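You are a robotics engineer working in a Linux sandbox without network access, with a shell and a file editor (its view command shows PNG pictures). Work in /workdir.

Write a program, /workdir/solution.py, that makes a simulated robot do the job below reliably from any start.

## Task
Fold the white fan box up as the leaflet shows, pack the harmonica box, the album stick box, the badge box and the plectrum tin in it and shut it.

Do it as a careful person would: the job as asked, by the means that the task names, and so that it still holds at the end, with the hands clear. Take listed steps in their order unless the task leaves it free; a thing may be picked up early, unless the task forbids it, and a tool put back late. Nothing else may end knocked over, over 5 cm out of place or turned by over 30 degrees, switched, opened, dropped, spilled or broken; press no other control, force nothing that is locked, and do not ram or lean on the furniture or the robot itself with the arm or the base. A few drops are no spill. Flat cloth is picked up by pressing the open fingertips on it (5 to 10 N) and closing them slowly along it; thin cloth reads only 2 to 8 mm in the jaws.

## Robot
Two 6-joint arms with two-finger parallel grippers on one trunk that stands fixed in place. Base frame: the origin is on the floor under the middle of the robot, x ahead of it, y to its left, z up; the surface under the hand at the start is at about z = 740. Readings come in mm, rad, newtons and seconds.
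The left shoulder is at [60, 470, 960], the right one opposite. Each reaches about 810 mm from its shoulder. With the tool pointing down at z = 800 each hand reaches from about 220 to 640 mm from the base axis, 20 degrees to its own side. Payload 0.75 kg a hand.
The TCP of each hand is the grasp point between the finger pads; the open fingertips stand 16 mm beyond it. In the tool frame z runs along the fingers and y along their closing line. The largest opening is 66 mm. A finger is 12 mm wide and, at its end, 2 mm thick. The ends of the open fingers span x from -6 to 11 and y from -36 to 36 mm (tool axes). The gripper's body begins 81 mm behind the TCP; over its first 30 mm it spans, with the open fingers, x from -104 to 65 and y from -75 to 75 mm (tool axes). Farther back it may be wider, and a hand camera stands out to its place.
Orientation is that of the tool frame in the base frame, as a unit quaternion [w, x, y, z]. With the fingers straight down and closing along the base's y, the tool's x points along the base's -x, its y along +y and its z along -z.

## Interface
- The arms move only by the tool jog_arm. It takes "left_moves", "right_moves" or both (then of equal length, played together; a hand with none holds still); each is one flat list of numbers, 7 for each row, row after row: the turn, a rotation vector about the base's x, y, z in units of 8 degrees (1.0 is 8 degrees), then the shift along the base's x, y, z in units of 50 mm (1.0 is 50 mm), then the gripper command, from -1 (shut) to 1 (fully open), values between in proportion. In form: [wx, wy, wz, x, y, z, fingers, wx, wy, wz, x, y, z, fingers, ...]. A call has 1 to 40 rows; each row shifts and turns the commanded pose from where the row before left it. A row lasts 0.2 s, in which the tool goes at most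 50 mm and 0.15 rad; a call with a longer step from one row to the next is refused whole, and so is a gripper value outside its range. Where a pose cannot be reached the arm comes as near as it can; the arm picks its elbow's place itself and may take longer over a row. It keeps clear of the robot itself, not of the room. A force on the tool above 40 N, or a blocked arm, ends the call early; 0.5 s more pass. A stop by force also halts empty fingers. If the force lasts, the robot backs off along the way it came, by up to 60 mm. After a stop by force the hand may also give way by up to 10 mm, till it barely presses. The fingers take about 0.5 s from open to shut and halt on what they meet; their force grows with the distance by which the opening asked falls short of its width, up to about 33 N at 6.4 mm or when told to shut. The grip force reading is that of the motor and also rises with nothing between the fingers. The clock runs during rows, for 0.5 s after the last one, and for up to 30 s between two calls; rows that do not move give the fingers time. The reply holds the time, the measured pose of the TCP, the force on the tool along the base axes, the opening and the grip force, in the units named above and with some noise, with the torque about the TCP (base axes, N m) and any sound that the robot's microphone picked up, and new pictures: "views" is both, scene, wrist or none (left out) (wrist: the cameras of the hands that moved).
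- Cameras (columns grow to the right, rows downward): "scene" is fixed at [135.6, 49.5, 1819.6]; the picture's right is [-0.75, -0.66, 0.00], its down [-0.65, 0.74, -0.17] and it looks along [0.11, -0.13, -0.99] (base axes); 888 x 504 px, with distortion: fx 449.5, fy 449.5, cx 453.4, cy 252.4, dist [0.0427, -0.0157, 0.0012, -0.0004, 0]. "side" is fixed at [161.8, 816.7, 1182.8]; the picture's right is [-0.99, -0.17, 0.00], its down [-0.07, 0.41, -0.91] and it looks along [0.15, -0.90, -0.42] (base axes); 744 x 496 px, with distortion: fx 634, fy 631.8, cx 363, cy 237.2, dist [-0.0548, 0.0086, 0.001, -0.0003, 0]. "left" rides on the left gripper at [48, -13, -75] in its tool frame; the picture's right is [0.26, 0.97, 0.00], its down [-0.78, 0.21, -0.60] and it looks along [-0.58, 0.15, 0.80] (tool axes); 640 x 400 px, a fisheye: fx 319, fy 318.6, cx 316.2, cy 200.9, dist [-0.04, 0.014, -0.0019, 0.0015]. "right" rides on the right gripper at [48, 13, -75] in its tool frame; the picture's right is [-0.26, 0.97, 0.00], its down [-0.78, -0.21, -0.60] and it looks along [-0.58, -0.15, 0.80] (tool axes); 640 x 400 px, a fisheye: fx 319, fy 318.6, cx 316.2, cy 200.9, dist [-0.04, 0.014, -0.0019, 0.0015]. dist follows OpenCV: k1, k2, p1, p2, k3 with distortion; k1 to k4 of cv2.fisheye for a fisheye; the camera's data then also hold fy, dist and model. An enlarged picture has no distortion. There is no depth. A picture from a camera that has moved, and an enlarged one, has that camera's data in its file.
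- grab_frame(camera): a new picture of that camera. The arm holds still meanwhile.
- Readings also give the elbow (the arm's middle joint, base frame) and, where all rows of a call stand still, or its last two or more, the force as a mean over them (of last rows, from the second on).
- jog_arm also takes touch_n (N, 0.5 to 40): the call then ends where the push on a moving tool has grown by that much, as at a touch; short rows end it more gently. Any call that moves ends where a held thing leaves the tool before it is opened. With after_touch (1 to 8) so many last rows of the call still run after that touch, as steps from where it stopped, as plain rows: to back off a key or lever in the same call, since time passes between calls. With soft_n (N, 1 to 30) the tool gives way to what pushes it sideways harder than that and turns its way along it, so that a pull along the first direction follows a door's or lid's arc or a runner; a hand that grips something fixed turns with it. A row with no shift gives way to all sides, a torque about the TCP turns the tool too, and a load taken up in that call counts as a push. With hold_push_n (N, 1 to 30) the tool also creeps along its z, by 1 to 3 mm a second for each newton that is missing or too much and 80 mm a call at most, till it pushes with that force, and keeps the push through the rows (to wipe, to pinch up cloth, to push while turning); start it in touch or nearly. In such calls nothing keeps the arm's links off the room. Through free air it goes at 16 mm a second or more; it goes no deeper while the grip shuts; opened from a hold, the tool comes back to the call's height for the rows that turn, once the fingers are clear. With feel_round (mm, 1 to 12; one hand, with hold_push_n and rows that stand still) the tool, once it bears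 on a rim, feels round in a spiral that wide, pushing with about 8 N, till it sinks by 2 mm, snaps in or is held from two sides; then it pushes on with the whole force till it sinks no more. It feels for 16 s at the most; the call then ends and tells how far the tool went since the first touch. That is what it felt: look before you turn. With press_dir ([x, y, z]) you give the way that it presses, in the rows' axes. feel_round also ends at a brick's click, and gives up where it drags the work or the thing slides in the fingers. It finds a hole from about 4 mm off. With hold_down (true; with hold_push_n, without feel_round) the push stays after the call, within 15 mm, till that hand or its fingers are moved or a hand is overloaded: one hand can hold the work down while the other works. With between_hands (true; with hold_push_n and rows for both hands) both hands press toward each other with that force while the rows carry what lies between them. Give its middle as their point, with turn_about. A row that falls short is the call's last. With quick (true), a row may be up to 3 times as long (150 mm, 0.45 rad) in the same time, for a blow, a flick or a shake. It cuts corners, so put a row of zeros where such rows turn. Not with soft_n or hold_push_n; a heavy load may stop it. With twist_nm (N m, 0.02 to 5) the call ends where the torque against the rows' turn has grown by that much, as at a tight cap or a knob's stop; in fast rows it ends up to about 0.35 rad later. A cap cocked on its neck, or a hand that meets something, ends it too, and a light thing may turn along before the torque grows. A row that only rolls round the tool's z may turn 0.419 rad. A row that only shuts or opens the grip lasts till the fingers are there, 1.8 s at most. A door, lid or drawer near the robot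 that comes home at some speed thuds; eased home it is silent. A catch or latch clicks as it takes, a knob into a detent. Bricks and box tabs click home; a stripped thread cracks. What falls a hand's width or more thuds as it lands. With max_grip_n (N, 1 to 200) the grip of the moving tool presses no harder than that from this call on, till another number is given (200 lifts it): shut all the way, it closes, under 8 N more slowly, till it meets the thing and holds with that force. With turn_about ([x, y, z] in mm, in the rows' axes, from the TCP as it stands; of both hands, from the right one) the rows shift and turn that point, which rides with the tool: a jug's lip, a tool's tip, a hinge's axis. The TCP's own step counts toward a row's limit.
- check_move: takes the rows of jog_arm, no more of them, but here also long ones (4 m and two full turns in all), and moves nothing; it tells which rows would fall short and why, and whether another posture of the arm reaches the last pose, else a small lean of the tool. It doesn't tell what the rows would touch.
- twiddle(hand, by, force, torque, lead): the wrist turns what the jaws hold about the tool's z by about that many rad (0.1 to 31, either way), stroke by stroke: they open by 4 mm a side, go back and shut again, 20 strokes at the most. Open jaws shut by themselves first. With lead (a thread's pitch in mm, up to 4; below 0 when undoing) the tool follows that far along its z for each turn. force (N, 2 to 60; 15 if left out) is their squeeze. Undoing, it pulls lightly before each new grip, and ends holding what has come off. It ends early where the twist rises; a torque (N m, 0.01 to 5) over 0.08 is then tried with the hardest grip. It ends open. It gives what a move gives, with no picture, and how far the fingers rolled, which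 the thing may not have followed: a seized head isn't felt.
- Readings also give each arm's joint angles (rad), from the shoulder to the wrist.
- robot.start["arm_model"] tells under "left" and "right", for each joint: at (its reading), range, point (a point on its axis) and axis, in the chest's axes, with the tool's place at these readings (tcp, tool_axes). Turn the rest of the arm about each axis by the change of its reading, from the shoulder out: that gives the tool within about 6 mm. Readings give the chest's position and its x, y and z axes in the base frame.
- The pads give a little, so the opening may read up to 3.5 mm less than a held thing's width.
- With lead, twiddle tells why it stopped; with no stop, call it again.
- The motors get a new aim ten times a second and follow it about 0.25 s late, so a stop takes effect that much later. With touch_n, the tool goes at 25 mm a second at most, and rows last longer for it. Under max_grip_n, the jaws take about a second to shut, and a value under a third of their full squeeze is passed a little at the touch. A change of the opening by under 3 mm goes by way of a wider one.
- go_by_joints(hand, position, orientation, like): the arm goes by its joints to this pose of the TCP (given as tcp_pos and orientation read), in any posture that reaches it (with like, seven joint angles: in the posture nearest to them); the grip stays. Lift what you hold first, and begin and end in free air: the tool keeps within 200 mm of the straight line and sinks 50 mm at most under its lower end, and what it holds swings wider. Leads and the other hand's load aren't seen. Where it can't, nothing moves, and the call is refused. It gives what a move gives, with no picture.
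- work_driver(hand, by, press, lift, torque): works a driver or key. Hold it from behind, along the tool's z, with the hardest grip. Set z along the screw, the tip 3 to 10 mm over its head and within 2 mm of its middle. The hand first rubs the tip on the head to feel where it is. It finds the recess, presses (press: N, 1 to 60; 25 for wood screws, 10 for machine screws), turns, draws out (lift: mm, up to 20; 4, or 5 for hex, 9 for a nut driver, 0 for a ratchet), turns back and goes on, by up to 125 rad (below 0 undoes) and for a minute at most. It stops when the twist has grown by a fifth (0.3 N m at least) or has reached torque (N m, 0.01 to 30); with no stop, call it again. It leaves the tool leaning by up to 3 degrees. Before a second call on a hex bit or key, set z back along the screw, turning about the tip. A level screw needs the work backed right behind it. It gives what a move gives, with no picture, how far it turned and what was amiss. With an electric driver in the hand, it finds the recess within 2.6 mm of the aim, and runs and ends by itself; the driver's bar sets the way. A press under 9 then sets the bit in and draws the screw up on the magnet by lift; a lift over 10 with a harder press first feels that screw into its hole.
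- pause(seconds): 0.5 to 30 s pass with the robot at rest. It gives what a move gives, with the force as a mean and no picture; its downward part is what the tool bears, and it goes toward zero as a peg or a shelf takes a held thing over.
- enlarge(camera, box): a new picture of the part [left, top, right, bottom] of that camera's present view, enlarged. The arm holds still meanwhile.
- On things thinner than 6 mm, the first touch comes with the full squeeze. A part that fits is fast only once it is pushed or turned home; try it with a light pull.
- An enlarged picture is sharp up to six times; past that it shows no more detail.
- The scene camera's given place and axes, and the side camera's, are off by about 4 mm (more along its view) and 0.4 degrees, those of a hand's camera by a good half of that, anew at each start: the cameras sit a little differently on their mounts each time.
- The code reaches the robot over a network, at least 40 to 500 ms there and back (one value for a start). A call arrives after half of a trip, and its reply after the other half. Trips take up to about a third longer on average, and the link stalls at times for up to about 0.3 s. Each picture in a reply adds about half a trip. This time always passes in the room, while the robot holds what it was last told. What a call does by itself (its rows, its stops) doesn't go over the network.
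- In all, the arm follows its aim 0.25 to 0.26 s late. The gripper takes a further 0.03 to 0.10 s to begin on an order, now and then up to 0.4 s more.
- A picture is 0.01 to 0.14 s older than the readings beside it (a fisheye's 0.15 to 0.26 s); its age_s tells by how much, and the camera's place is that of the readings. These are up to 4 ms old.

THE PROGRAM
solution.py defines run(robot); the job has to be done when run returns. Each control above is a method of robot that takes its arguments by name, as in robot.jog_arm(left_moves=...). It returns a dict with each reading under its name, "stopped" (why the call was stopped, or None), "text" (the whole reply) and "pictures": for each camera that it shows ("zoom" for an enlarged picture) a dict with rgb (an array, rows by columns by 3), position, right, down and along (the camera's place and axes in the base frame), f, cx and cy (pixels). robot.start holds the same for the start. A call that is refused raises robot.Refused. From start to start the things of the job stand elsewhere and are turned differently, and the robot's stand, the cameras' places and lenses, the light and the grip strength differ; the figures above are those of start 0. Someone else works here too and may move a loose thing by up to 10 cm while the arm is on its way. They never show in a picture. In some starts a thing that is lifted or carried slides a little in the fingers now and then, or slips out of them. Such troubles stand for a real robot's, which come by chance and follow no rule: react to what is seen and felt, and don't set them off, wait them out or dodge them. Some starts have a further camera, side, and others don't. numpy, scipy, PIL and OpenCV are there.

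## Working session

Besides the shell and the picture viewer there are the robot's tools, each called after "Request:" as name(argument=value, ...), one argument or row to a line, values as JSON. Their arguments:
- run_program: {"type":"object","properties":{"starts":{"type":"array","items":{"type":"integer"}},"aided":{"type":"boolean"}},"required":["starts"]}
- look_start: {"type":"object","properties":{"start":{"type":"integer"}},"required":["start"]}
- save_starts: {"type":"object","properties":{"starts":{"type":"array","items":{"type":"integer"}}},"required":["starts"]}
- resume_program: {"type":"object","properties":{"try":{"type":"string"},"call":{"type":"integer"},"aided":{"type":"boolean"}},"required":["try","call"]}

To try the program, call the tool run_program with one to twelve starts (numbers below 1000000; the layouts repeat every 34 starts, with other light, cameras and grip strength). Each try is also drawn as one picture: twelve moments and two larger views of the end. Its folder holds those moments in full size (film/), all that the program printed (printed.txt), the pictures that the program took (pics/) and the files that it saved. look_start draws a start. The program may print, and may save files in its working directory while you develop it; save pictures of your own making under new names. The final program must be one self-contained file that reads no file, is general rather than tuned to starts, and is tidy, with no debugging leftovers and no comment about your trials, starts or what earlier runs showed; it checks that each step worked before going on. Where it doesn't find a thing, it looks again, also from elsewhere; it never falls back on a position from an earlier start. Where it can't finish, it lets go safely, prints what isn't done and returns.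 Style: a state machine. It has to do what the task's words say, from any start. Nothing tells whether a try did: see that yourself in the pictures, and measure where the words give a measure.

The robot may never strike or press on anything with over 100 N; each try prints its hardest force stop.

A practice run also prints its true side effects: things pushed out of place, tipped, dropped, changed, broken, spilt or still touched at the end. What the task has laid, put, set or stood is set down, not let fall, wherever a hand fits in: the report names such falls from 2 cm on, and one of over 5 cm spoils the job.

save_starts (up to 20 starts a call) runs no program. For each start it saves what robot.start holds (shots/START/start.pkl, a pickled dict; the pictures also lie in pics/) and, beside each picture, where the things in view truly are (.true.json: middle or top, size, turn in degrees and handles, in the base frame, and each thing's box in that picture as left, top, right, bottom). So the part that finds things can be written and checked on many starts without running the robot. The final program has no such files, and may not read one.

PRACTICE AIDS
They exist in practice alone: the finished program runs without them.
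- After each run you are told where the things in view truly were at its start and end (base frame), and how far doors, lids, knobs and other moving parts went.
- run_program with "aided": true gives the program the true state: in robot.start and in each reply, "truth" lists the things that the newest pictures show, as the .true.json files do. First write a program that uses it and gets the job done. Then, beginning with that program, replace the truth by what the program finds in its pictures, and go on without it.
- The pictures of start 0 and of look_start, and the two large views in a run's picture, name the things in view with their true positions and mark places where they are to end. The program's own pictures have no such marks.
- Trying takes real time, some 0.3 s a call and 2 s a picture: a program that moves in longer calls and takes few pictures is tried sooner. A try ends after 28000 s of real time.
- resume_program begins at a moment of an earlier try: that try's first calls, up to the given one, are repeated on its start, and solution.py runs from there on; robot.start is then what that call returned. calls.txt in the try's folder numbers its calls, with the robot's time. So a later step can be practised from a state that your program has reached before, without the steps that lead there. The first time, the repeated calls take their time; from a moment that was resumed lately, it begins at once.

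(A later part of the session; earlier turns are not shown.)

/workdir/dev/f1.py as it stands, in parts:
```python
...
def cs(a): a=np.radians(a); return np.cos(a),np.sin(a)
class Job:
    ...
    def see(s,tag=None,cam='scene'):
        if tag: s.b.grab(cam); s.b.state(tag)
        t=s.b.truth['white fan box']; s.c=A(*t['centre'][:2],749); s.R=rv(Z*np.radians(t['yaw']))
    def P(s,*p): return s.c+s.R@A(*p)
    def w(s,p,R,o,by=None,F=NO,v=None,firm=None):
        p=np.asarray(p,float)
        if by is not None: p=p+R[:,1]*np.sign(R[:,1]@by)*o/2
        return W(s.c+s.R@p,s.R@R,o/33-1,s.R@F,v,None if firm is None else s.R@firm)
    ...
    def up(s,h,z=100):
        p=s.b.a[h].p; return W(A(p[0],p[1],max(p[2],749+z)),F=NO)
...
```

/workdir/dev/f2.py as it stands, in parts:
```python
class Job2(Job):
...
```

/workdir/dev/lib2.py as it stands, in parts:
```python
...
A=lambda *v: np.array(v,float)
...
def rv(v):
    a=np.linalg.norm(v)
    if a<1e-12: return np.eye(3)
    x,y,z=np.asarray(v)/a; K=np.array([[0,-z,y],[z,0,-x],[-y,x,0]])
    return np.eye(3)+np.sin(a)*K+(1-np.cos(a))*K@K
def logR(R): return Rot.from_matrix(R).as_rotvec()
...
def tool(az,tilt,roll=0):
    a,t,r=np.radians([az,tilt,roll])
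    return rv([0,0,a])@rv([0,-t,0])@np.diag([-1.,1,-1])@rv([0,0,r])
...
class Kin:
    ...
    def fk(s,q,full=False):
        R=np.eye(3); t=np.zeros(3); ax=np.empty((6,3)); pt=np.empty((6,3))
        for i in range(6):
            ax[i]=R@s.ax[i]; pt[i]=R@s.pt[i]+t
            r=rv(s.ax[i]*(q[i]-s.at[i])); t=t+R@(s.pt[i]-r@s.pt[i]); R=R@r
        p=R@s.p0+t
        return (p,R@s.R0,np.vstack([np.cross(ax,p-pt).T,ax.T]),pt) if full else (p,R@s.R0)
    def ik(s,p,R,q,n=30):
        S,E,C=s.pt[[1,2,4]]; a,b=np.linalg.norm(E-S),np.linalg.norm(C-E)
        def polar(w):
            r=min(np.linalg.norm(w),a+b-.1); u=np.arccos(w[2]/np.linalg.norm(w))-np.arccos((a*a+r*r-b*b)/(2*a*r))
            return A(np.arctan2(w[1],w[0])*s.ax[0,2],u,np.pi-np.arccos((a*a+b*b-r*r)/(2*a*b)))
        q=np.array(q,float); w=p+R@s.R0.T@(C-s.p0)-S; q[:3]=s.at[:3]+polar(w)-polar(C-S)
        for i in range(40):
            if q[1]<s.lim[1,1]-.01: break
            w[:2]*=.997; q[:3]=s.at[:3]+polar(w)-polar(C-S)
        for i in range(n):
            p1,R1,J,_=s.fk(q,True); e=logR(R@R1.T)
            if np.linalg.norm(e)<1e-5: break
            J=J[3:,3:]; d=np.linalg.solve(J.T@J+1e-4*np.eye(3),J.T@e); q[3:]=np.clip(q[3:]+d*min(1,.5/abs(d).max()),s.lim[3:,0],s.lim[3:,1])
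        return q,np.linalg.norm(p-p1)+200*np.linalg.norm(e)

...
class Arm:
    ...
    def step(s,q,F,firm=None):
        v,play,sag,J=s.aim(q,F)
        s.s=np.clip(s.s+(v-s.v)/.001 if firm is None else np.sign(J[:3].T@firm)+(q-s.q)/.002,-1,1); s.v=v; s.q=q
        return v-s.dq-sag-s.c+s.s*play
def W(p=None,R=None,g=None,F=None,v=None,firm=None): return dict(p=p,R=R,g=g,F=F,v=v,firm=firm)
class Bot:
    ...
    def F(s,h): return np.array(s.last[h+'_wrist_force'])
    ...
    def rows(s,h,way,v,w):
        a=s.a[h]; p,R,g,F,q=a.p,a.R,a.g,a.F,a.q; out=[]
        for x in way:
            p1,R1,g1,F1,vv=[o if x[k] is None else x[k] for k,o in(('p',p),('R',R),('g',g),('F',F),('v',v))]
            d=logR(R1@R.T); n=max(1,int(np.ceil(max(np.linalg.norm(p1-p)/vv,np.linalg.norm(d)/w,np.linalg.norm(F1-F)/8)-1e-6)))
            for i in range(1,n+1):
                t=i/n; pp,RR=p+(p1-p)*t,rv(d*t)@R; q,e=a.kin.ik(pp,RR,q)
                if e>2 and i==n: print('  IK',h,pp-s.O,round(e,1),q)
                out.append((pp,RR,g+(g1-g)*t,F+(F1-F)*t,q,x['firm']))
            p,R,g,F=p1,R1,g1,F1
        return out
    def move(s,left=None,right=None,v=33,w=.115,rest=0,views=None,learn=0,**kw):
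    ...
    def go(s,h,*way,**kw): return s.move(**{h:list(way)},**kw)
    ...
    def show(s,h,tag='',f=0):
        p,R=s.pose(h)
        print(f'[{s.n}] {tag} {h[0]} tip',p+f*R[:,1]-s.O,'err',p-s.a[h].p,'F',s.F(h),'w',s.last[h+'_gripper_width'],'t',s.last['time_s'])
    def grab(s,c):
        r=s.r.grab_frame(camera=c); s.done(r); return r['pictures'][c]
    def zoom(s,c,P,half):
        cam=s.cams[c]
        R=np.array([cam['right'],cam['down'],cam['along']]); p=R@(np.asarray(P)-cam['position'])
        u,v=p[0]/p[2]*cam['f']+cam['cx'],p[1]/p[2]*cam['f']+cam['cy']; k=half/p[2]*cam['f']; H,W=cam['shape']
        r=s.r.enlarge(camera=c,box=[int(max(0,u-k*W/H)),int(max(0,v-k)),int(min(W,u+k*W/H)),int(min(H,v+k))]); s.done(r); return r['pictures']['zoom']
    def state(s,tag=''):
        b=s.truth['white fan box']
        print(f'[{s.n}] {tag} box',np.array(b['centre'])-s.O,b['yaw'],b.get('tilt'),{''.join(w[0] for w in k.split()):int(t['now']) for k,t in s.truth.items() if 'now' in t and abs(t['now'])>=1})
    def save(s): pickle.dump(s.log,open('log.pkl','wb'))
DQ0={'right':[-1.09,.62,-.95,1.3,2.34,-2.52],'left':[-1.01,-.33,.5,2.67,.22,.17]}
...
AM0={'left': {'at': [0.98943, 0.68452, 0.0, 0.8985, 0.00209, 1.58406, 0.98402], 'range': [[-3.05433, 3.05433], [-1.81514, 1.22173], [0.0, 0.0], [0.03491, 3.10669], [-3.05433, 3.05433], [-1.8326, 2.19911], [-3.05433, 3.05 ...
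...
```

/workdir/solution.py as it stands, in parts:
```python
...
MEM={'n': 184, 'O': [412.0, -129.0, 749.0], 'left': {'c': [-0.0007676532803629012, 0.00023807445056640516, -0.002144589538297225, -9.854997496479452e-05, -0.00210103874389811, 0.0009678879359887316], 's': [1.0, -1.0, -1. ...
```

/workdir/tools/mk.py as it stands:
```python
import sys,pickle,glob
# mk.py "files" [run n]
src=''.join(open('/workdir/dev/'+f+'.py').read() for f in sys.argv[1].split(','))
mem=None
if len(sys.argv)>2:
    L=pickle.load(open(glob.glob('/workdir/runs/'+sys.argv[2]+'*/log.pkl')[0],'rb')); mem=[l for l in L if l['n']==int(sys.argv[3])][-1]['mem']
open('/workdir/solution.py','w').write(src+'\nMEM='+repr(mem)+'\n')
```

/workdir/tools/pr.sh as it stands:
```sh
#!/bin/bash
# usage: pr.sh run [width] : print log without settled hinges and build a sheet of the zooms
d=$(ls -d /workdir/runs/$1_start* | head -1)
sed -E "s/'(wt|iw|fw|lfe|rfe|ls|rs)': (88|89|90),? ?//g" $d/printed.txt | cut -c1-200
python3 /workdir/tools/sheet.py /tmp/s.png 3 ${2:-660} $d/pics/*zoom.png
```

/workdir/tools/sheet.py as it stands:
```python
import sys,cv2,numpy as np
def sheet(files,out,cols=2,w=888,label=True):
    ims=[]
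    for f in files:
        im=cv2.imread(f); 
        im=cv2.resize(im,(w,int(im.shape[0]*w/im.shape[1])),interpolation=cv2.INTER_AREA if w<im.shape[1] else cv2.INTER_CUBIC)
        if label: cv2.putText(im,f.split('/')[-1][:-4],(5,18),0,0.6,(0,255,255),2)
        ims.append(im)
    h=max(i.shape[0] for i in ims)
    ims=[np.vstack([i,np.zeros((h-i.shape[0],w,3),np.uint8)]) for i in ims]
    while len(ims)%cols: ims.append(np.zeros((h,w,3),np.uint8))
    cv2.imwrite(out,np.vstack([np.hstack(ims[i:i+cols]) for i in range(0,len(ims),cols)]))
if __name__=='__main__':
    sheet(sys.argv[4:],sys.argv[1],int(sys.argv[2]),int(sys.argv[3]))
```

View /tmp/s.png

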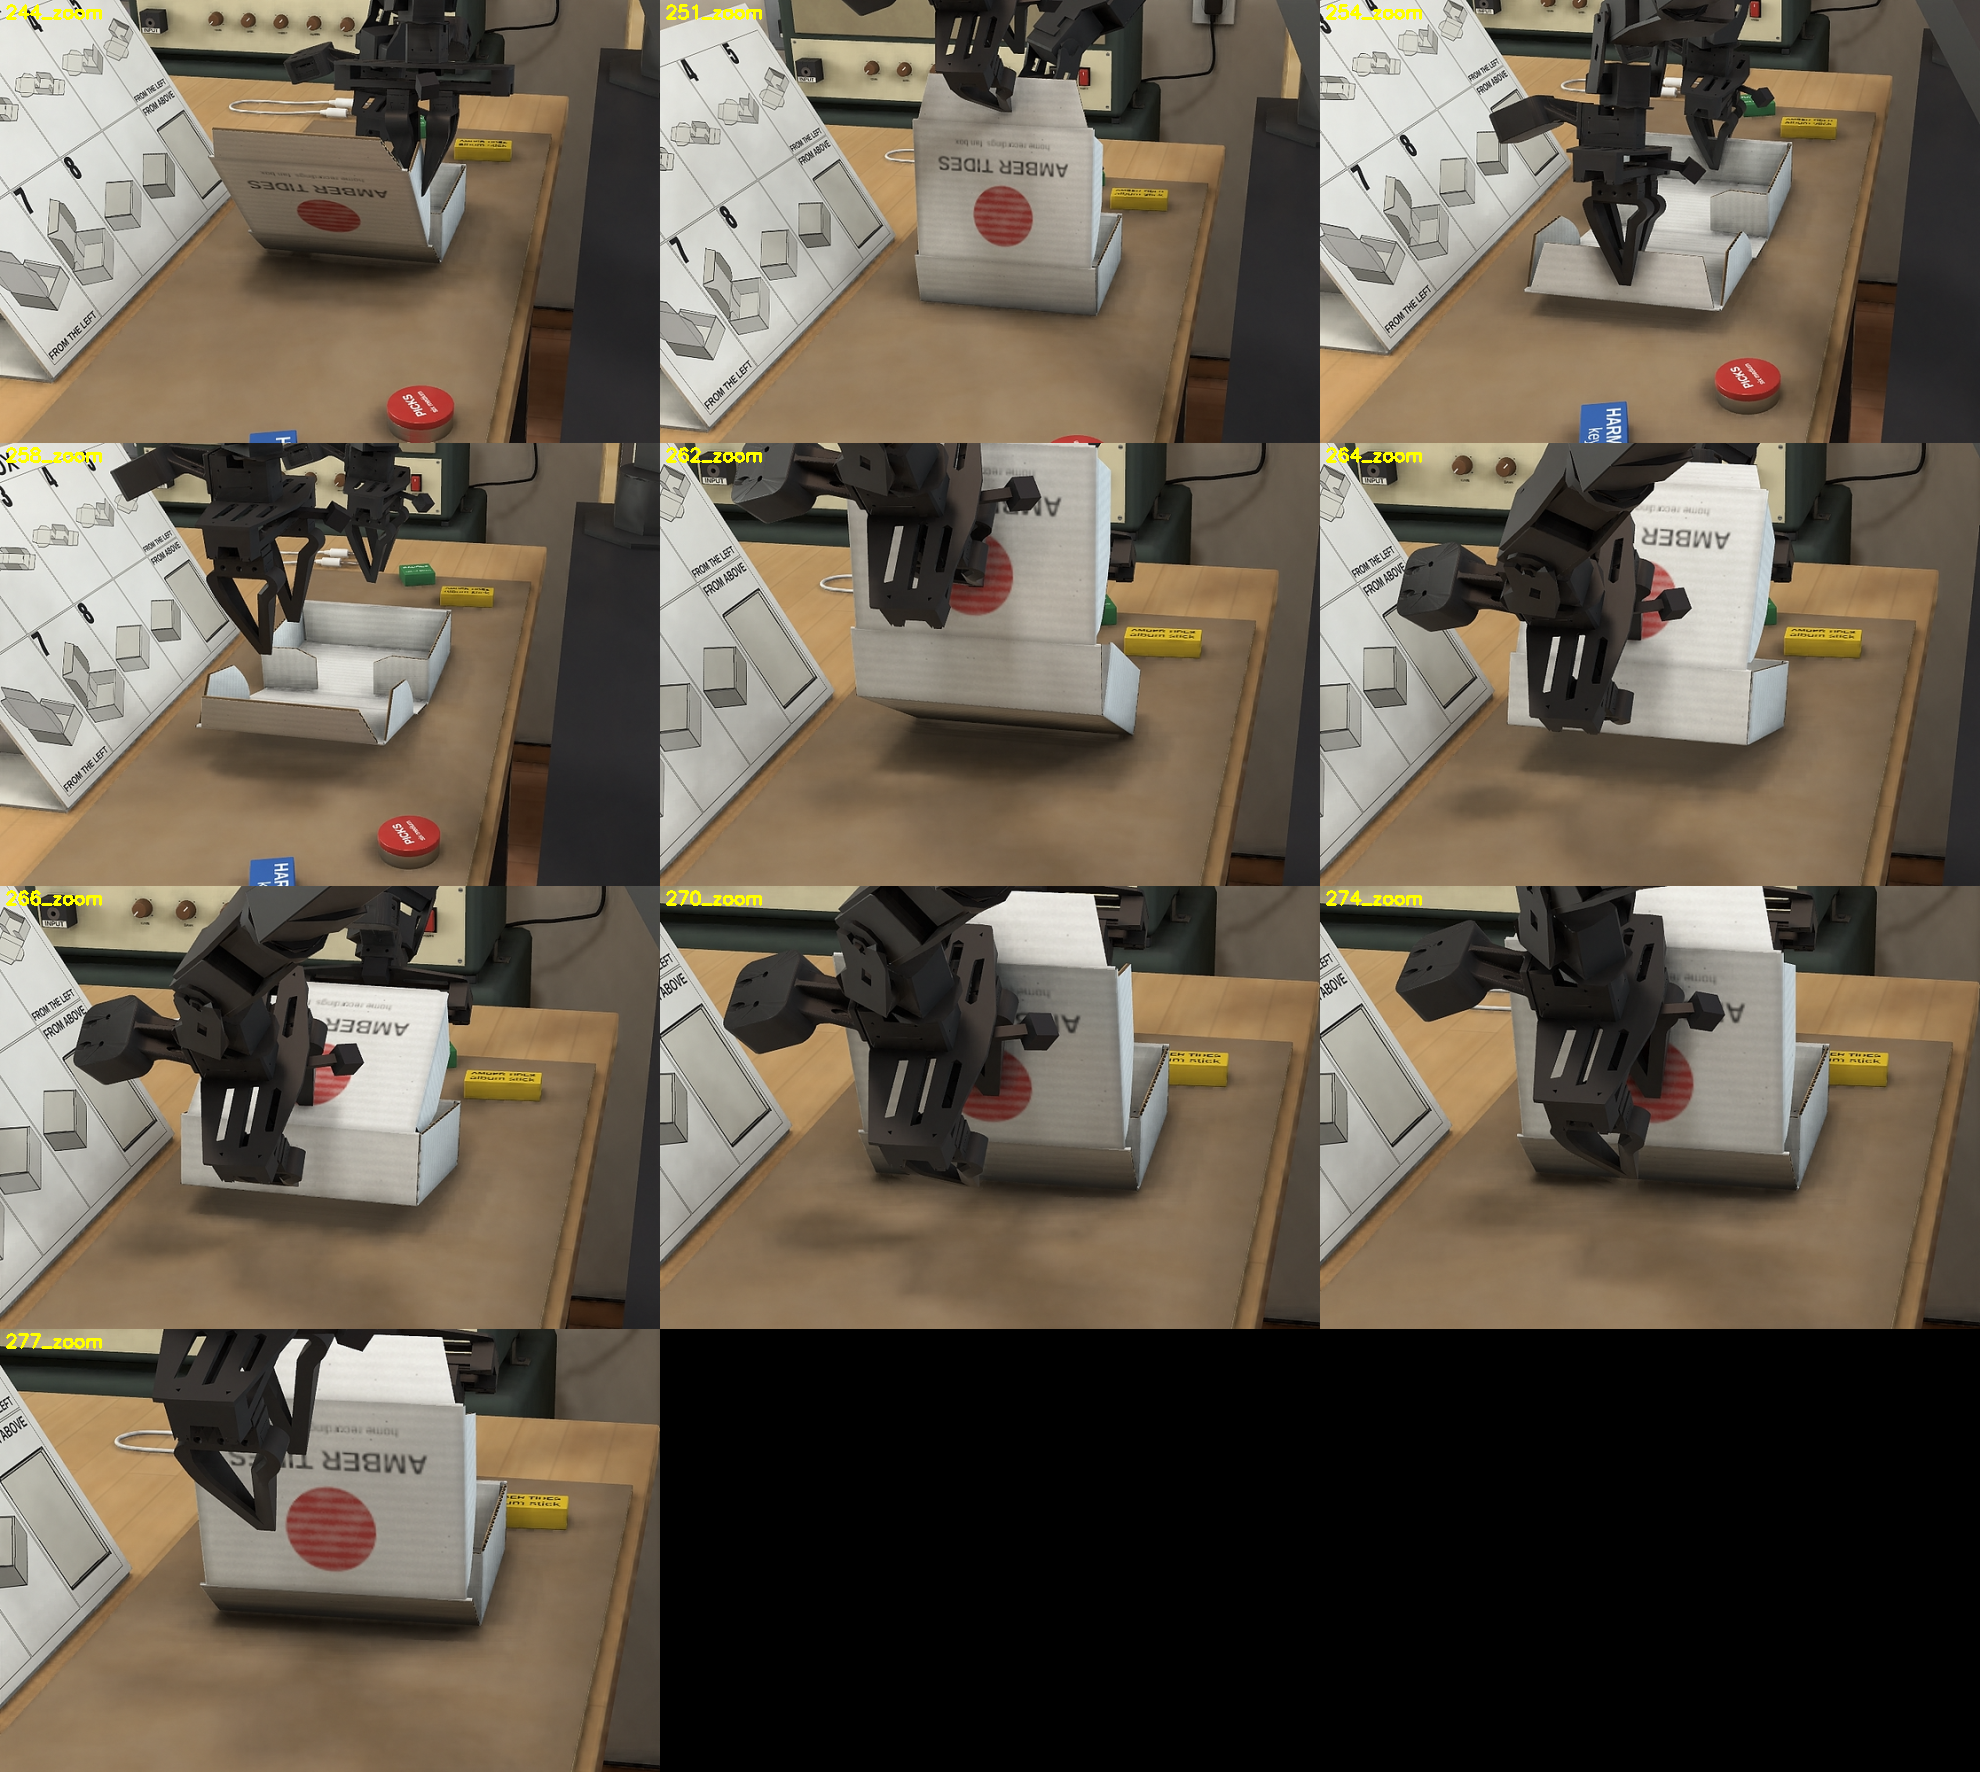

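View /workdir/start0/pics/000_scene.png

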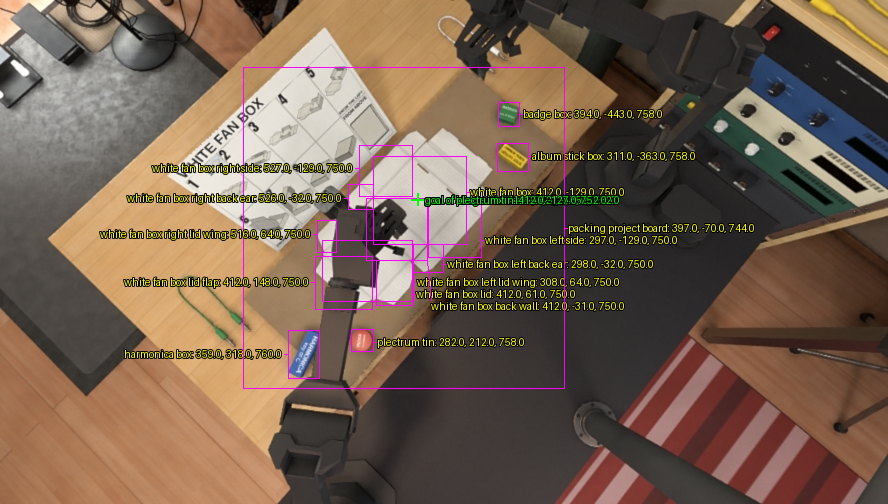

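```bash
cd /workdir
cat > dev/e25.py <<'E'
def shut(s):
    b=s.b; h='left'; R0=tool(0,0); Rr=tool(90,45); Rg=tool(0,45); G=A(-48,-67.5,28); out=-Rg[:,2]
    def at(y,z,lean=45,o=0,v=16,F=NO):
        R=rv(-X*np.radians(lean))@R0; return s.w((0,y,z),R,o,Y,F,v)
    def arc(a,r,**k): c,n=cs(a); return at(72+r*c+3*n,r*n-3*c,**k)
    def lid(e,lean,r=56,o=64,**k): c,n=cs(e); return at(72-r*c+3*n,52.5+r*n+3*c,lean,o,**k)
    tip=lambda y,z,v=8: s.w(A(0,y,z)+5.5*Rr[:,0],Rr,50,v=v)
    def fl(e,a,r=27,v=10): c,n=cs(e); C,N=cs(a); return tip(72-133*c+r*C+1.5*N,52.5+133*n+r*N-1.5*C,v)
    b.move(left=[at(320,150,v=30),at(305,30,v=25)],right=[s.up('right',90),s.w(G+Z*60,Rg,36),s.w(G,Rg,36,v=15)],learn=.7)
    s.step('right','grip',*[s.w(G,Rg,o) for o in(26,18,12,6,3)],s.w(G,Rg,3,F=-6*Z),rest=2); s.see(); b.zoom('side',s.P(0,30,80),160)
    s.step(h,'lid up',at(300,8,v=8),at(255,8,v=10),arc(14,172),*[arc(a,r) for a,r in((30,172),(45,172),(60,170),(75,165),(88,160))],by=Y); b.zoom('side',s.P(0,30,80),160)
    s.step(h,'lid 55',lid(85,46,100,0),lid(75,46,85,20),lid(65,46,72,40),lid(55,46,62,60),by=Y); b.zoom('side',s.P(0,30,80),160)
    s.step(h,'lid 27',lid(45,45,v=6),lid(35,40,v=6),lid(27,36,v=4),by=Y); b.zoom('side',s.P(0,30,80),160)
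    s.step('right','let go',s.w(G,Rg,3),*[s.w(G,Rg,o) for o in(8,14,22)],s.w(G+Z*32,Rg,22,v=8),s.w(G+A(-10,-70,40),Rg,22,v=15),tip(-135,110,20)); b.zoom('side',s.P(0,30,80),160)
    s.step('right','flap',fl(27,170),fl(27,195),fl(27,220),fl(27,240),fl(27,258)); b.zoom('side',s.P(0,0,60),140)
    for e,l,y,z in((20,31,-56,72),(12,26,-58,62)):
        b.move(left=[lid(e,l,v=3)],right=[tip(y,z)],views='scene'); b.state(f'lid {e}'); s.show(h,'',Y); s.show('right','')
    b.go('right',tip(-90,75),views='scene'); b.state('right off'); b.zoom('side',s.P(0,0,60),140)
    s.step(h,'down',lid(6,22,v=3,o=61),lid(0,20,v=3,o=59),lid(0,20,o=59,F=-8*Z),by=Y); b.zoom('side',s.P(0,0,60),140)
    s.step(h,'off',lid(0,20,o=59),at(22,62,20,66,v=4),at(24,100,20,66,v=10),at(100,160,20,66),by=Y); b.zoom('side',s.P(0,0,60),140)
def run(robot):
    b=Bot(robot,DQ0,MEM); b.grab('scene'); s=Job2(b)
    shut(s)
    print(b.truth['lid'],b.truth['lid flap'])
    b.save()
E
python3 tools/mk.py lib2,f1,f2,e25 050 206
```

```text
(no output)
```

Request:
resume_program(
  try="050_start0",
  call=206,
  aided=true,
)

```text
start 0: the program crashed; ended at 412 s after 13 calls; force stops 0; side effects: fan box lid is still touched; picture: runs/051_start0/film.png
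truly, at the start (base frame, mm): white fan box middle [412.0, -129.0, 750.0], turned 0.0 degrees; harmonica box middle [359.0, 318.0, 760.0], turned 108.0 degrees; white fan box inside top [412.0, -127.0, 752.0], turned 0.0 degrees; album stick box middle [311.0, -363.0, 758.0], turned -176.0 degrees; badge box middle [394.0, -443.0, 758.0], turned -158.0 degrees; plectrum tin middle [282.0, 212.0, 758.0], turned -55.0 degrees; white fan box left lid wing middle [308.0, 64.0, 750.0], turned to 0.0 degrees (shut 90.0, open 0.0); white fan box lid middle [412.0, 61.0, 750.0], turned to 0.0 degrees (shut 90.0, open 0.0); white fan box left back ear middle [298.0, -32.0, 750.0], turned to 0.0 degrees (shut 90.0, open 0.0); white fan box back wall middle [412.0, -31.0, 750.0], turned to -0.0 degrees (shut 90.0, open 0.0); packing project board middle [397.0, -70.0, 744.0], turned -90.0 degrees; white fan box lid flap middle [412.0, 148.0, 750.0], turned to 0.0 degrees (shut 90.0, open 0.0); white fan box left side middle [297.0, -129.0, 750.0], turned to 0.0 degrees (shut 90.0, open 0.0); white fan box right lid wing middle [516.0, 64.0, 750.0], turned to 0.0 degrees (shut 90.0, open 0.0); white fan box right back ear middle [526.0, -32.0, 750.0], turned to 0.0 degrees (shut 90.0, open 0.0); white fan box right side middle [527.0, -129.0, 750.0], turned to 0.0 degrees (shut 90.0, open 0.0)
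truly, at the end (base frame, mm): white fan box middle [391.0, -128.0, 750.0], turned -5.0 degrees; harmonica box middle [358.0, 277.0, 760.0], turned 108.0 degrees; album stick box middle [311.0, -363.0, 758.0], turned -176.0 degrees; badge box middle [394.0, -443.0, 758.0], turned -158.0 degrees; plectrum tin middle [282.0, 212.0, 758.0], turned -55.0 degrees; white fan box back wall middle [397.0, -57.0, 776.0], turned to 90.5 degrees (shut 90.0, open 0.0); white fan box lid middle [393.0, -106.0, 846.0], turned to 47.4 degrees (shut 90.0, open 0.0); white fan box left back ear middle [336.0, -55.0, 777.0], turned to 92.3 degrees (shut 90.0, open 0.0); white fan box right back ear middle [457.0, -66.0, 776.0], turned to 91.9 degrees (shut 90.0, open 0.0); packing project board middle [397.0, -70.0, 744.0], turned -90.0 degrees; white fan box wall top middle [385.0, -196.0, 802.0], turned to 85.8 degrees (shut 90.0, open 0.0); white fan box front wall middle [384.0, -199.0, 776.0], turned to 89.4 degrees (shut 90.0, open 0.0); white fan box inner wall middle [385.0, -192.0, 777.0], turned to 93.4 degrees (shut 90.0, open 0.0); white fan box left front ear middle [325.0, -190.0, 777.0], turned to 89.6 degrees (shut 90.0, open 0.0); white fan box lid flap middle [386.0, -176.0, 888.0], turned to 49.9 degrees (shut 90.0, open 0.0); white fan box left lid wing middle [307.0, -114.0, 834.0], turned to 89.5 degrees (shut 90.0, open 0.0)
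truly, parts that move: white fan box left lid wing turns from 90 (shut) to 0 (open) degrees: 0 at the start, 0 to 92.6 on the way, 89.5 at the end; white fan box lid turns from 90 (shut) to 0 (open) degrees: 0 at the start, -0.9 to 47.4 on the way, 47.4 at the end; white fan box left back ear turns from 90 (shut) to 0 (open) degrees: 0 at the start, 0 to 92.8 on the way, 92.3 at the end; white fan box back wall turns from 90 (shut) to 0 (open) degrees: -0 at the start, -0 to 90.6 on the way, 90.5 at the end; white fan box lid flap turns from 90 (shut) to 0 (open) degrees: 0 at the start, -0.2 to 100.2 on the way, 49.9 at the end; white fan box left side turns from 90 (shut) to 0 (open) degrees: 0 at the start, 0 to 89.1 on the way, 88.8 at the end; white fan box right lid wing turns from 90 (shut) to 0 (open) degrees: 0 at the start, 0 to 91.3 on the way, 91.2 at the end; white fan box right back ear turns from 90 (shut) to 0 (open) degrees: 0 at the start, 0 to 92.3 on the way, 91.9 at the end
211] lid up l [ -0.8  83.3 155.2] err [-0.9  2.7 -4.6] F [-3.3  3.5 -0.6] w 0.0 t 400.4
[211] lid up box [-18.  15.   2.] 1.0 0 {'wt': 87, 'iw': 93, 'fw': 89, 'lf': 50, 'lfe': 89, 'ls': 88, 'rs': 89, 'l': 7, 'llw': 89, 'lbe': 92, 'rlw': 91, 'rfe': 89}
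[213] lid 55 l [  2.9  41.2 105.7] err [2.9 2.4 0.6] F [0.  0.6 3.1] w 60.1 t 403.3
[213] lid 55 box [-18.  14.   2.] 1.0 0 {'wt': 87, 'iw': 93, 'fw': 89, 'lf': 50, 'lfe': 89, 'ls': 88, 'rs': 89, 'l': 28, 'llw': 89, 'lbe': 92, 'rlw': 91, 'rfe': 89, 'bw': 90, 'rbe': 91}
[215] lid 27 l [ 7.4 26.9 89.8] err [7.1 3.1 8.9] F [-5.4 12.   9.2] w 63.6 t 405.7
[215] lid 27 box [-16.  11.   1.] -1.0 0 {'wt': 87, 'iw': 93, 'fw': 89, 'lf': 50, 'lfe': 89, 'ls': 88, 'rs': 89, 'l': 45, 'llw': 89, 'lbe': 92, 'rlw': 91, 'rfe': 89, 'bw': 90, 'rbe': 91}
  IK right [ -13.2 -121.8  106.1] 460.3 [ 0.2  0.3  2.1 -1.7 -0.   1.6]
   217 ['right hand out of reach, approached as far as the arm can: row 19 (row 19: joint 6 at its end (1 is at the shoulder); short by 19.0 mm and 0.035 rad)']
[217] let go r [ -30.3 -148.7   81.3] err [-29.9 -10.9 -24.8] F [-0.3  0.4 -2.5] w 33.7 t 411.5
[217] let go box [-21.   1.   1.] -5.0 0 {'wt': 85, 'iw': 93, 'fw': 89, 'lf': 49, 'lfe': 89, 'ls': 88, 'rs': 89, 'l': 47, 'llw': 89, 'lbe': 92, 'rlw': 91, 'rfe': 89, 'bw': 90, 'rbe': 91}
Traceback (most recent call last):
  File "solution.py", line 347, in run
    shut(s)
    ~~~~^^^
  File "solution.py", line 339, in shut
    s.step('right','flap',fl(27,170),fl(27,195),fl(27,220),fl(27,240),fl(27,258)); b.zoom('side',s.P(0,0,60),140)
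    ~~~~~~^^^^^^^^^^^^^^^^^^^^^^^^^^^^^^^^^^^^^^^^^^^^^^^^^^^^^^^^^^^^^^^^^^^^^^^
  File "solution.py", line 226, in step
    s.b.go(h,*way,views=cam,**kw); s.show(h,tag,by); s.b.state(tag)
    ~~~~~~^^^^^^^^^^^^^^^^^^^^^^^
  File "solution.py", line 130, in go
    def go(s,h,*way,**kw): return s.move(**{h:list(way)},**kw)
                                  ~~~~~~^^^^^^^^^^^^^^^^^^^^^^
  File "solution.py", line 122, in move
    r=s.r.jog_arm(**args,**kw); s.done(r)
Refused: row 1 steps farther than a row can; nothing moved
```

```bash
cd /workdir; tools/pr.sh 051
```

```text
[209] grip r [-46.8 -61.   29.5] err [1.3 6.5 1.5] F [ 3.3  5.1 11.1] w 9.1 t 393.9
[209] grip box [-18.  17.   2.] 2.0 0 {'wt': 87, 'iw': 93, 'lf': 50, 'llw': 89, 'lbe': 92, 'rlw': 91}
[211] lid up l [ -0.8  83.3 155.2] err [-0.9  2.7 -4.6] F [-3.3  3.5 -0.6] w 0.0 t 400.4
[211] lid up box [-18.  15.   2.] 1.0 0 {'wt': 87, 'iw': 93, 'lf': 50, 'l': 7, 'llw': 89, 'lbe': 92, 'rlw': 91, }
[213] lid 55 l [  2.9  41.2 105.7] err [2.9 2.4 0.6] F [0.  0.6 3.1] w 60.1 t 403.3
[213] lid 55 box [-18.  14.   2.] 1.0 0 {'wt': 87, 'iw': 93, 'lf': 50, 'l': 28, 'llw': 89, 'lbe': 92, 'rlw': 91, 'bw': 90, 'rbe': 91}
[215] lid 27 l [ 7.4 26.9 89.8] err [7.1 3.1 8.9] F [-5.4 12.   9.2] w 63.6 t 405.7
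[215] lid 27 box [-16.  11.   1.] -1.0 0 {'wt': 87, 'iw': 93, 'lf': 50, 'l': 45, 'llw': 89, 'lbe': 92, 'rlw': 91, 'bw': 90, 'rbe': 91}
  IK right [ -13.2 -121.8  106.1] 460.3 [ 0.2  0.3  2.1 -1.7 -0.   1.6]
   217 ['right hand out of reach, approached as far as the arm can: row 19 (row 19: joint 6 at its end (1 is at the shoulder); short by 19.0 mm and 0.035 rad)']
[217] let go r [ -30.3 -148.7   81.3] err [-29.9 -10.9 -24.8] F [-0.3  0.4 -2.5] w 33.7 t 411.5
[217] let go box [-21.   1.   1.] -5.0 0 {'wt': 85, 'iw': 93, 'lf': 49, 'l': 47, 'llw': 89, 'lbe': 92, 'rlw': 91, 'bw': 90, 'rbe': 91}
Traceback (most recent call last):
  File "solution.py", line 347, in run
    shut(s)
    ~~~~^^^
  File "solution.py", line 339, in shut
    s.step('right','flap',fl(27,170),fl(27,195),fl(27,220),fl(27,240),fl(27,258)); b.zoom('side',s.P(0,0,60),140)
    ~~~~~~^^^^^^^^^^^^^^^^^^^^^^^^^^^^^^^^^^^^^^^^^^^^^^^^^^^^^^^^^^^^^^^^^^^^^^^
  File "solution.py", line 226, in step
    s.b.go(h,*way,views=cam,**kw); s.show(h,tag,by); s.b.state(tag)
    ~~~~~~^^^^^^^^^^^^^^^^^^^^^^^
  File "solution.py", line 130, in go
    def go(s,h,*way,**kw): return s.move(**{h:list(way)},**kw)
                                  ~~~~~~^^^^^^^^^^^^^^^^^^^^^^
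  File "solution.py", line 122, in move
    r=s.r.jog_arm(**args,**kw); s.done(r)
Refused: row 1 steps farther than a row can; nothing moved
```

View /tmp/s.png

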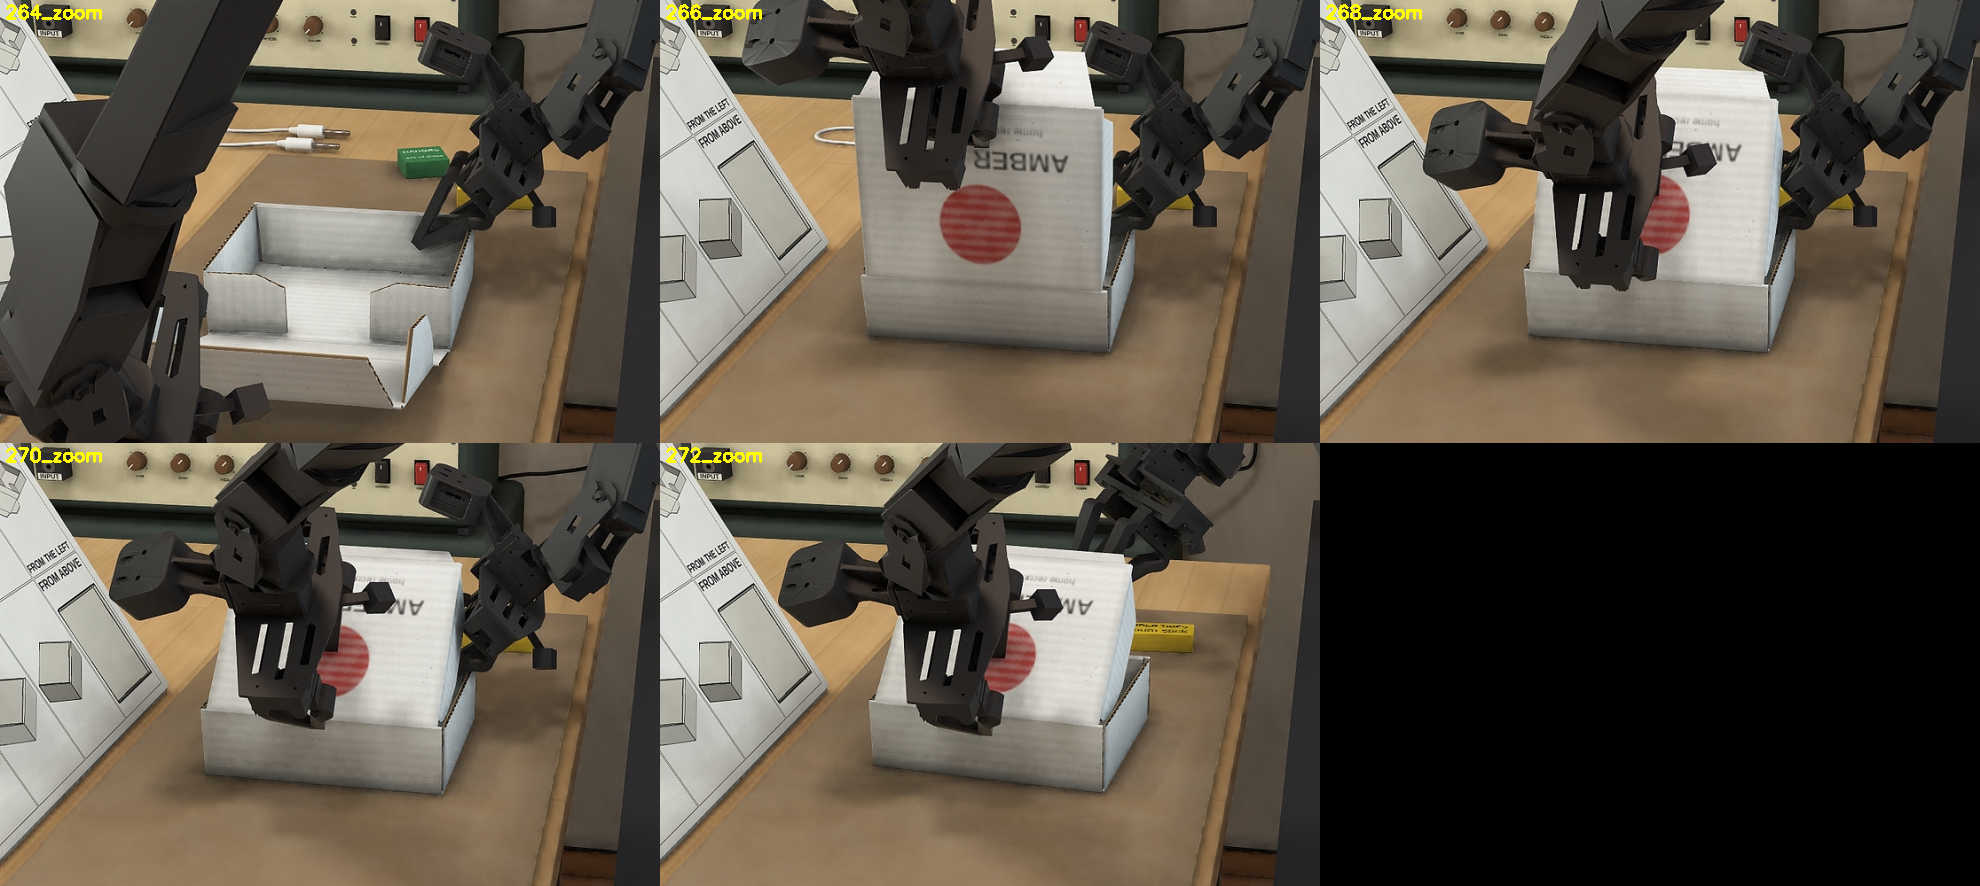

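```bash
cd /workdir
python3 - <<'E'
import cv2,numpy as np,glob
a=[cv2.imread(f'runs/051_start0/pics/{n}_zoom.png') for n in(270,272)]
print(a[0].shape)
h,w=a[0].shape[:2]
b=[cv2.resize(x[int(h*.2):int(h*.85),int(w*.25):int(w*.85)],None,fx=2,fy=2,interpolation=cv2.INTER_CUBIC) for x in a]
cv2.imwrite('/tmp/a.png',np.hstack(b))
E
ls runs/051_start0/pics runs/051_start0/film
```

```text
(500, 744, 3)
runs/051_start0/film:
00_331s.png
01_351s.png
02_374s.png
03_383s.png
04_383s.png
05_394s.png
06_400s.png
07_403s.png
08_406s.png
09_411s.png
10_412s.png
11_412s.png

runs/051_start0/pics:
260_scene.json
260_scene.png
261_scene.json
261_scene.png
263_scene.json
263_scene.png
264_zoom.json
264_zoom.png
265_scene.json
265_scene.png
266_zoom.json
266_zoom.png
267_scene.json
267_scene.png
268_zoom.json
268_zoom.png
269_scene.json
269_scene.png
270_zoom.json
270_zoom.png
271_scene.json
271_scene.png
272_zoom.json
272_zoom.png
```

View /tmp/a.png

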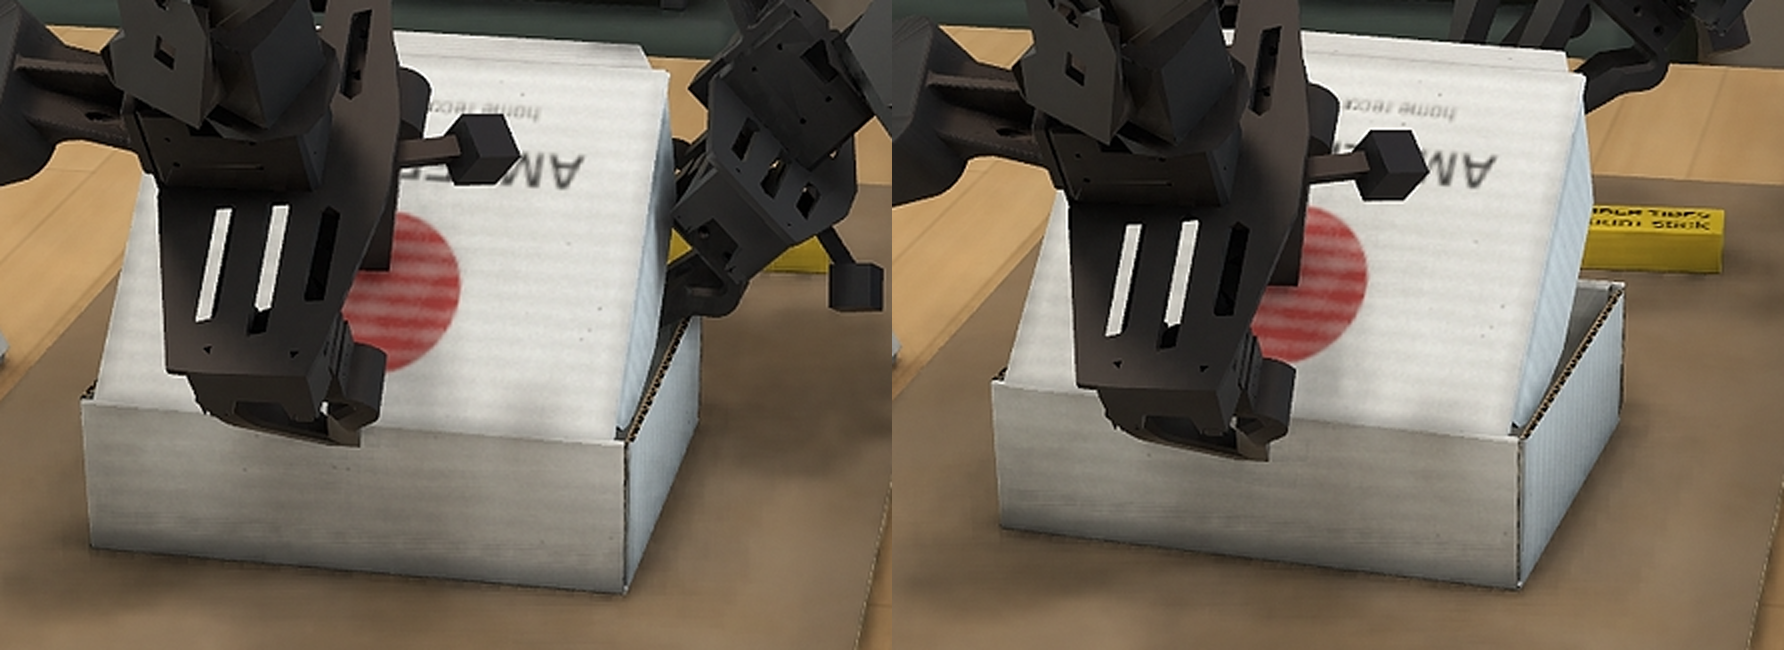

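```bash
cd /workdir
python3 - <<'E'
import re
s=open('dev/lib2.py').read()
old=s[s.index("        for i in range(n):\n            p1,R1,J,_=s.fk(q,True)"):s.index("STIFF=")]
new='''        Ra=np.eye(3)
        for i in range(3): Ra=Ra@rv(s.ax[i]*(q[i]-s.at[i]))
        B=np.array([s.ax[3],s.ax[4],np.cross(s.ax[3],s.ax[4])]).T; M=B.T@Ra.T@R@s.R0.T@rv(s.ax[4]*s.at[4])@B
        w=A(np.arctan2(M[1,0],-M[2,0])+s.at[3],np.arccos(np.clip(M[0,0],-1,1)),np.arctan2(M[0,1],M[0,2])+s.at[5])
        q[3:]=np.clip((w+np.pi)%(2*np.pi)-np.pi,s.lim[3:,0],s.lim[3:,1])
        p1,R1=s.fk(q); e=logR(R@R1.T)
        return q,np.linalg.norm(p-p1)+200*np.linalg.norm(e)

'''
s=s.replace(old,new)
s=s.replace("def W(p=None,R=None,g=None,F=None,v=None,firm=None): return dict(p=p,R=R,g=g,F=F,v=v,firm=firm)","def W(p=None,R=None,g=None,F=None,v=None,firm=None): return dict(p=p,R=R,g=g,F=F,v=v,firm=firm,free=False)\ndef FREE(w): return {**w,'free':True}")
s=s.replace("""            for i in range(1,n+1):
                t=i/n; pp""","""            if x['free']:
                q1,e=a.kin.ik(p1,R1,q)
                if e>2: print('  IK',h,p1-s.O,round(e,1),q1)
                T=[a.kin.fk(q+(q1-q)*t) for t in np.linspace(0,1,9)]
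                n=int(np.ceil(max(8*max(max(np.linalg.norm(u[0]-w_[0])/vv,np.linalg.norm(logR(u[1]@w_[1].T))/w) for u,w_ in zip(T,T[1:])),abs(q1-q).max()/.2,1)))
                for t in np.arange(1,n+1)/n: out.append((*a.kin.fk(q+(q1-q)*t),g+(g1-g)*t,F+(F1-F)*t,q+(q1-q)*t,None))
                q=q1; n=0
            for i in range(1,n+1):
                t=i/n; pp""")
open('dev/lib2.py','w').write(s)
E
cat > /tmp/t.py <<'E'
exec(open('/workdir/dev/lib2.py').read())
for h in AM0:
    k=Kin(AM0[h],A(0,0,960)); rng=np.random.default_rng(0)
    for i in range(5):
        q=A(*rng.uniform([-1,-.5,.5,-1.5,.3,-2.5],[1,.8,2,1.5,2,2.5])); p,R=k.fk(q); q1,e=k.ik(p,R,k.at); print(h,np.round(q-q1,3)*1000,round(e,2))
E
python3 /tmp/t.py
```

```text
left [-1.  1. -1.  0. -0. -0.] 0.1
left [-0.  0. -0.  0.  0.  0.] 0.07
left [-0. -0.  0.  0. -0. -0.] 0.08
left [-0. -0.  0.  0. -0.  0.] 0.08
left [-0. -0. -0.  0.  0.  0.] 0.11
right [-0. -1.  2.  0. -0.  1.] 0.19
right [ 0. -0.  0.  0. -0.  0.] 0.24
right [-0.  0. -0.  0. -0. -0.] 0.09
right [-0. -0.  0.  0. -0. -0.] 0.13
right [ 0. -0.  0.  0. -0. -0.] 0.11
```

```bash
cd /workdir; cat > dev/e26.py <<'E'
PLAN=[('harmonica box','left',32,(0,44),0,25),('album stick box','right',30,(0,-17),90,0),('badge box','right',44,(-49,-10),0,0),('plectrum tin','left',49,(49,-17),-40,32)]
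def pack(s,name,h,wd,at,az,tilt):
    b=s.b; a=b.a[h]; t=b.truth[name]; c=A(*t['centre'][:2],749); print(t)
    k={'plectrum tin':30,'badge box':90}.get(name,180); best=None
    z=6+5.5*np.sin(np.radians(tilt))
    for u in np.arange(0,360,k)+t['yaw']:
        R=tool(u,tilt); q,e=a.kin.ik(c+Z*z,R,a.q); cost=10*e+abs(q[3])+.5*abs(q[5])+3*max(0,.6-q[4])
        if name=='plectrum tin': cost+=3*R[1,2]
        if best is None or cost<best[0]: best=(cost,R,u,q)
    _,R,u,q=best; print('az',u,q)
    off=lambda R: A(*R[:2,2],0)*7/abs(R[2,2])
    p=c+Z*z+off(R); g=lambda o: min(1,o/33-1)
    b.go(h,s.up(h,130),FREE(W(p+Z*124,R,g(wd+24),v=40)),W(p+Z*30,v=25),learn=.7,rest=1)
    b.go(h,W(p,v=10),W(g=g(wd+10)),W(g=g(wd+3)),W(g=g(wd-3)),W(g=g(wd-8)),rest=2); s.show(h,'gripped'); F0=b.F(h)
    R1=tool(az,tilt); P=A(*at,z+3+2)+off(R1)
    b.go(h,W(p+Z*124,v=25),FREE({**s.w(P+Z*125,R1,wd-8),'v':40}),s.w(P+Z*60,R1,wd-8,v=20),learn=.7,rest=2,views='wrist'); s.show(h,'above')
    b.go(h,s.w(P+Z*20,R1,wd-8,v=15),s.w(P,R1,wd-8,v=6),rest=1); s.show(h,'down')
    b.go(h,s.w(P,R1,wd),s.w(P,R1,wd+7),s.w(P,R1,wd+7),s.w(P+Z*25,R1,wd+7,v=8),s.w(P+Z*130,R1,wd+7,v=25),FREE(s.w((-30,220,150) if h=='left' else (-30,-200,150),tool(-40 if h=='left' else 30,10),66,v=40)),views='scene'); s.see(); b.state()
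    t=b.truth[name]; print('   at',s.R.T@(t['centre']-s.c),t['yaw'])
def shut(s):
    b=s.b; h='left'; R0=tool(0,0); Rr=tool(90,45)
    def at(y,z,lean=45,o=0,v=16,F=NO):
        R=rv(-X*np.radians(lean))@R0; return s.w((0,y,z),R,o,Y,F,v)
    def arc(a,r,**k): c,n=cs(a); return at(72+r*c+3*n,r*n-3*c,**k)
    def lid(e,lean,r=56,o=64,**k): c,n=cs(e); return at(72-r*c+3*n,52.5+r*n+3*c,lean,o,**k)
    tip=lambda y,z,v=8: s.w(A(0,y,z)+5.5*Rr[:,0],Rr,50,v=v)
    def fl(e,a,r=27,v=10): c,n=cs(e); C,N=cs(a); return tip(72-133*c+r*C+1.5*N,52.5+133*n+r*N-1.5*C,v)
    b.move(left=[FREE(at(320,150,v=30)),at(305,30,v=25)],right=[s.up('right',90),FREE(tip(-110,100,25)),tip(-85,48,15)],learn=.7)
    b.move(left=[at(300,8,v=8),at(255,8,v=10),arc(14,172)],right=[tip(-73.5,48,4)],views='scene'); b.state('under')
    s.step(h,'lid 60',*[arc(a,r) for a,r in((30,172),(45,172),(60,170))],by=Y); b.zoom('side',s.P(0,30,80),160)
    s.step(h,'lid up',*[arc(a,r) for a,r in((70,155),(80,125),(88,105))],by=Y); b.zoom('side',s.P(0,30,80),160)
    s.step(h,'lid 75',lid(82,46,50,0,v=8),lid(75,46,50,0,v=8),by=Y)
    s.step(h,'lid 55',lid(65,46,54,30,v=8),lid(55,46,58,58,v=8),by=Y); b.zoom('side',s.P(0,30,80),160)
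    s.step(h,'lid 27',lid(45,45,v=6),lid(35,40,v=6),lid(27,36,v=4),by=Y); b.zoom('side',s.P(0,30,80),160)
    b.go('right',tip(-85,48,4),tip(-120,60,15),tip(-125,130,20))
    s.step('right','flap',fl(27,170),fl(27,195),fl(27,220),fl(27,240),fl(27,258)); b.zoom('side',s.P(0,0,60),140)
    for e,l,y,z in((20,31,-56,72),(12,26,-58,62)):
        b.move(left=[lid(e,l,v=3)],right=[tip(y,z)],views='scene'); b.state(f'lid {e}'); s.show(h,'',Y); s.show('right','')
    b.go('right',tip(-90,75),views='scene'); b.state('right off'); b.zoom('side',s.P(0,0,60),140)
    s.step(h,'down',lid(6,22,v=3,o=61),lid(0,20,v=3,o=59),lid(0,20,o=59,F=-8*Z),by=Y); b.zoom('side',s.P(0,0,60),140)
    s.step(h,'off',lid(0,20,o=59),at(22,62,20,66,v=4),at(24,100,20,66,v=10),at(100,160,20,66),by=Y); b.zoom('side',s.P(0,0,60),140)
def run(robot):
    b=Bot(robot,DQ0,MEM); b.grab('scene'); s=Job2(b)
    b.go('right',FREE(s.w((-30,-200,150),tool(30,10),66,v=40)))
    for x in PLAN: pack(s,*x)
    b.zoom('scene',s.P(0,30,30),130); b.save()
    shut(s)
    b.save()
E
python3 tools/mk.py lib2,f1,f2,e26 050 206
```

```text
(no output)
```

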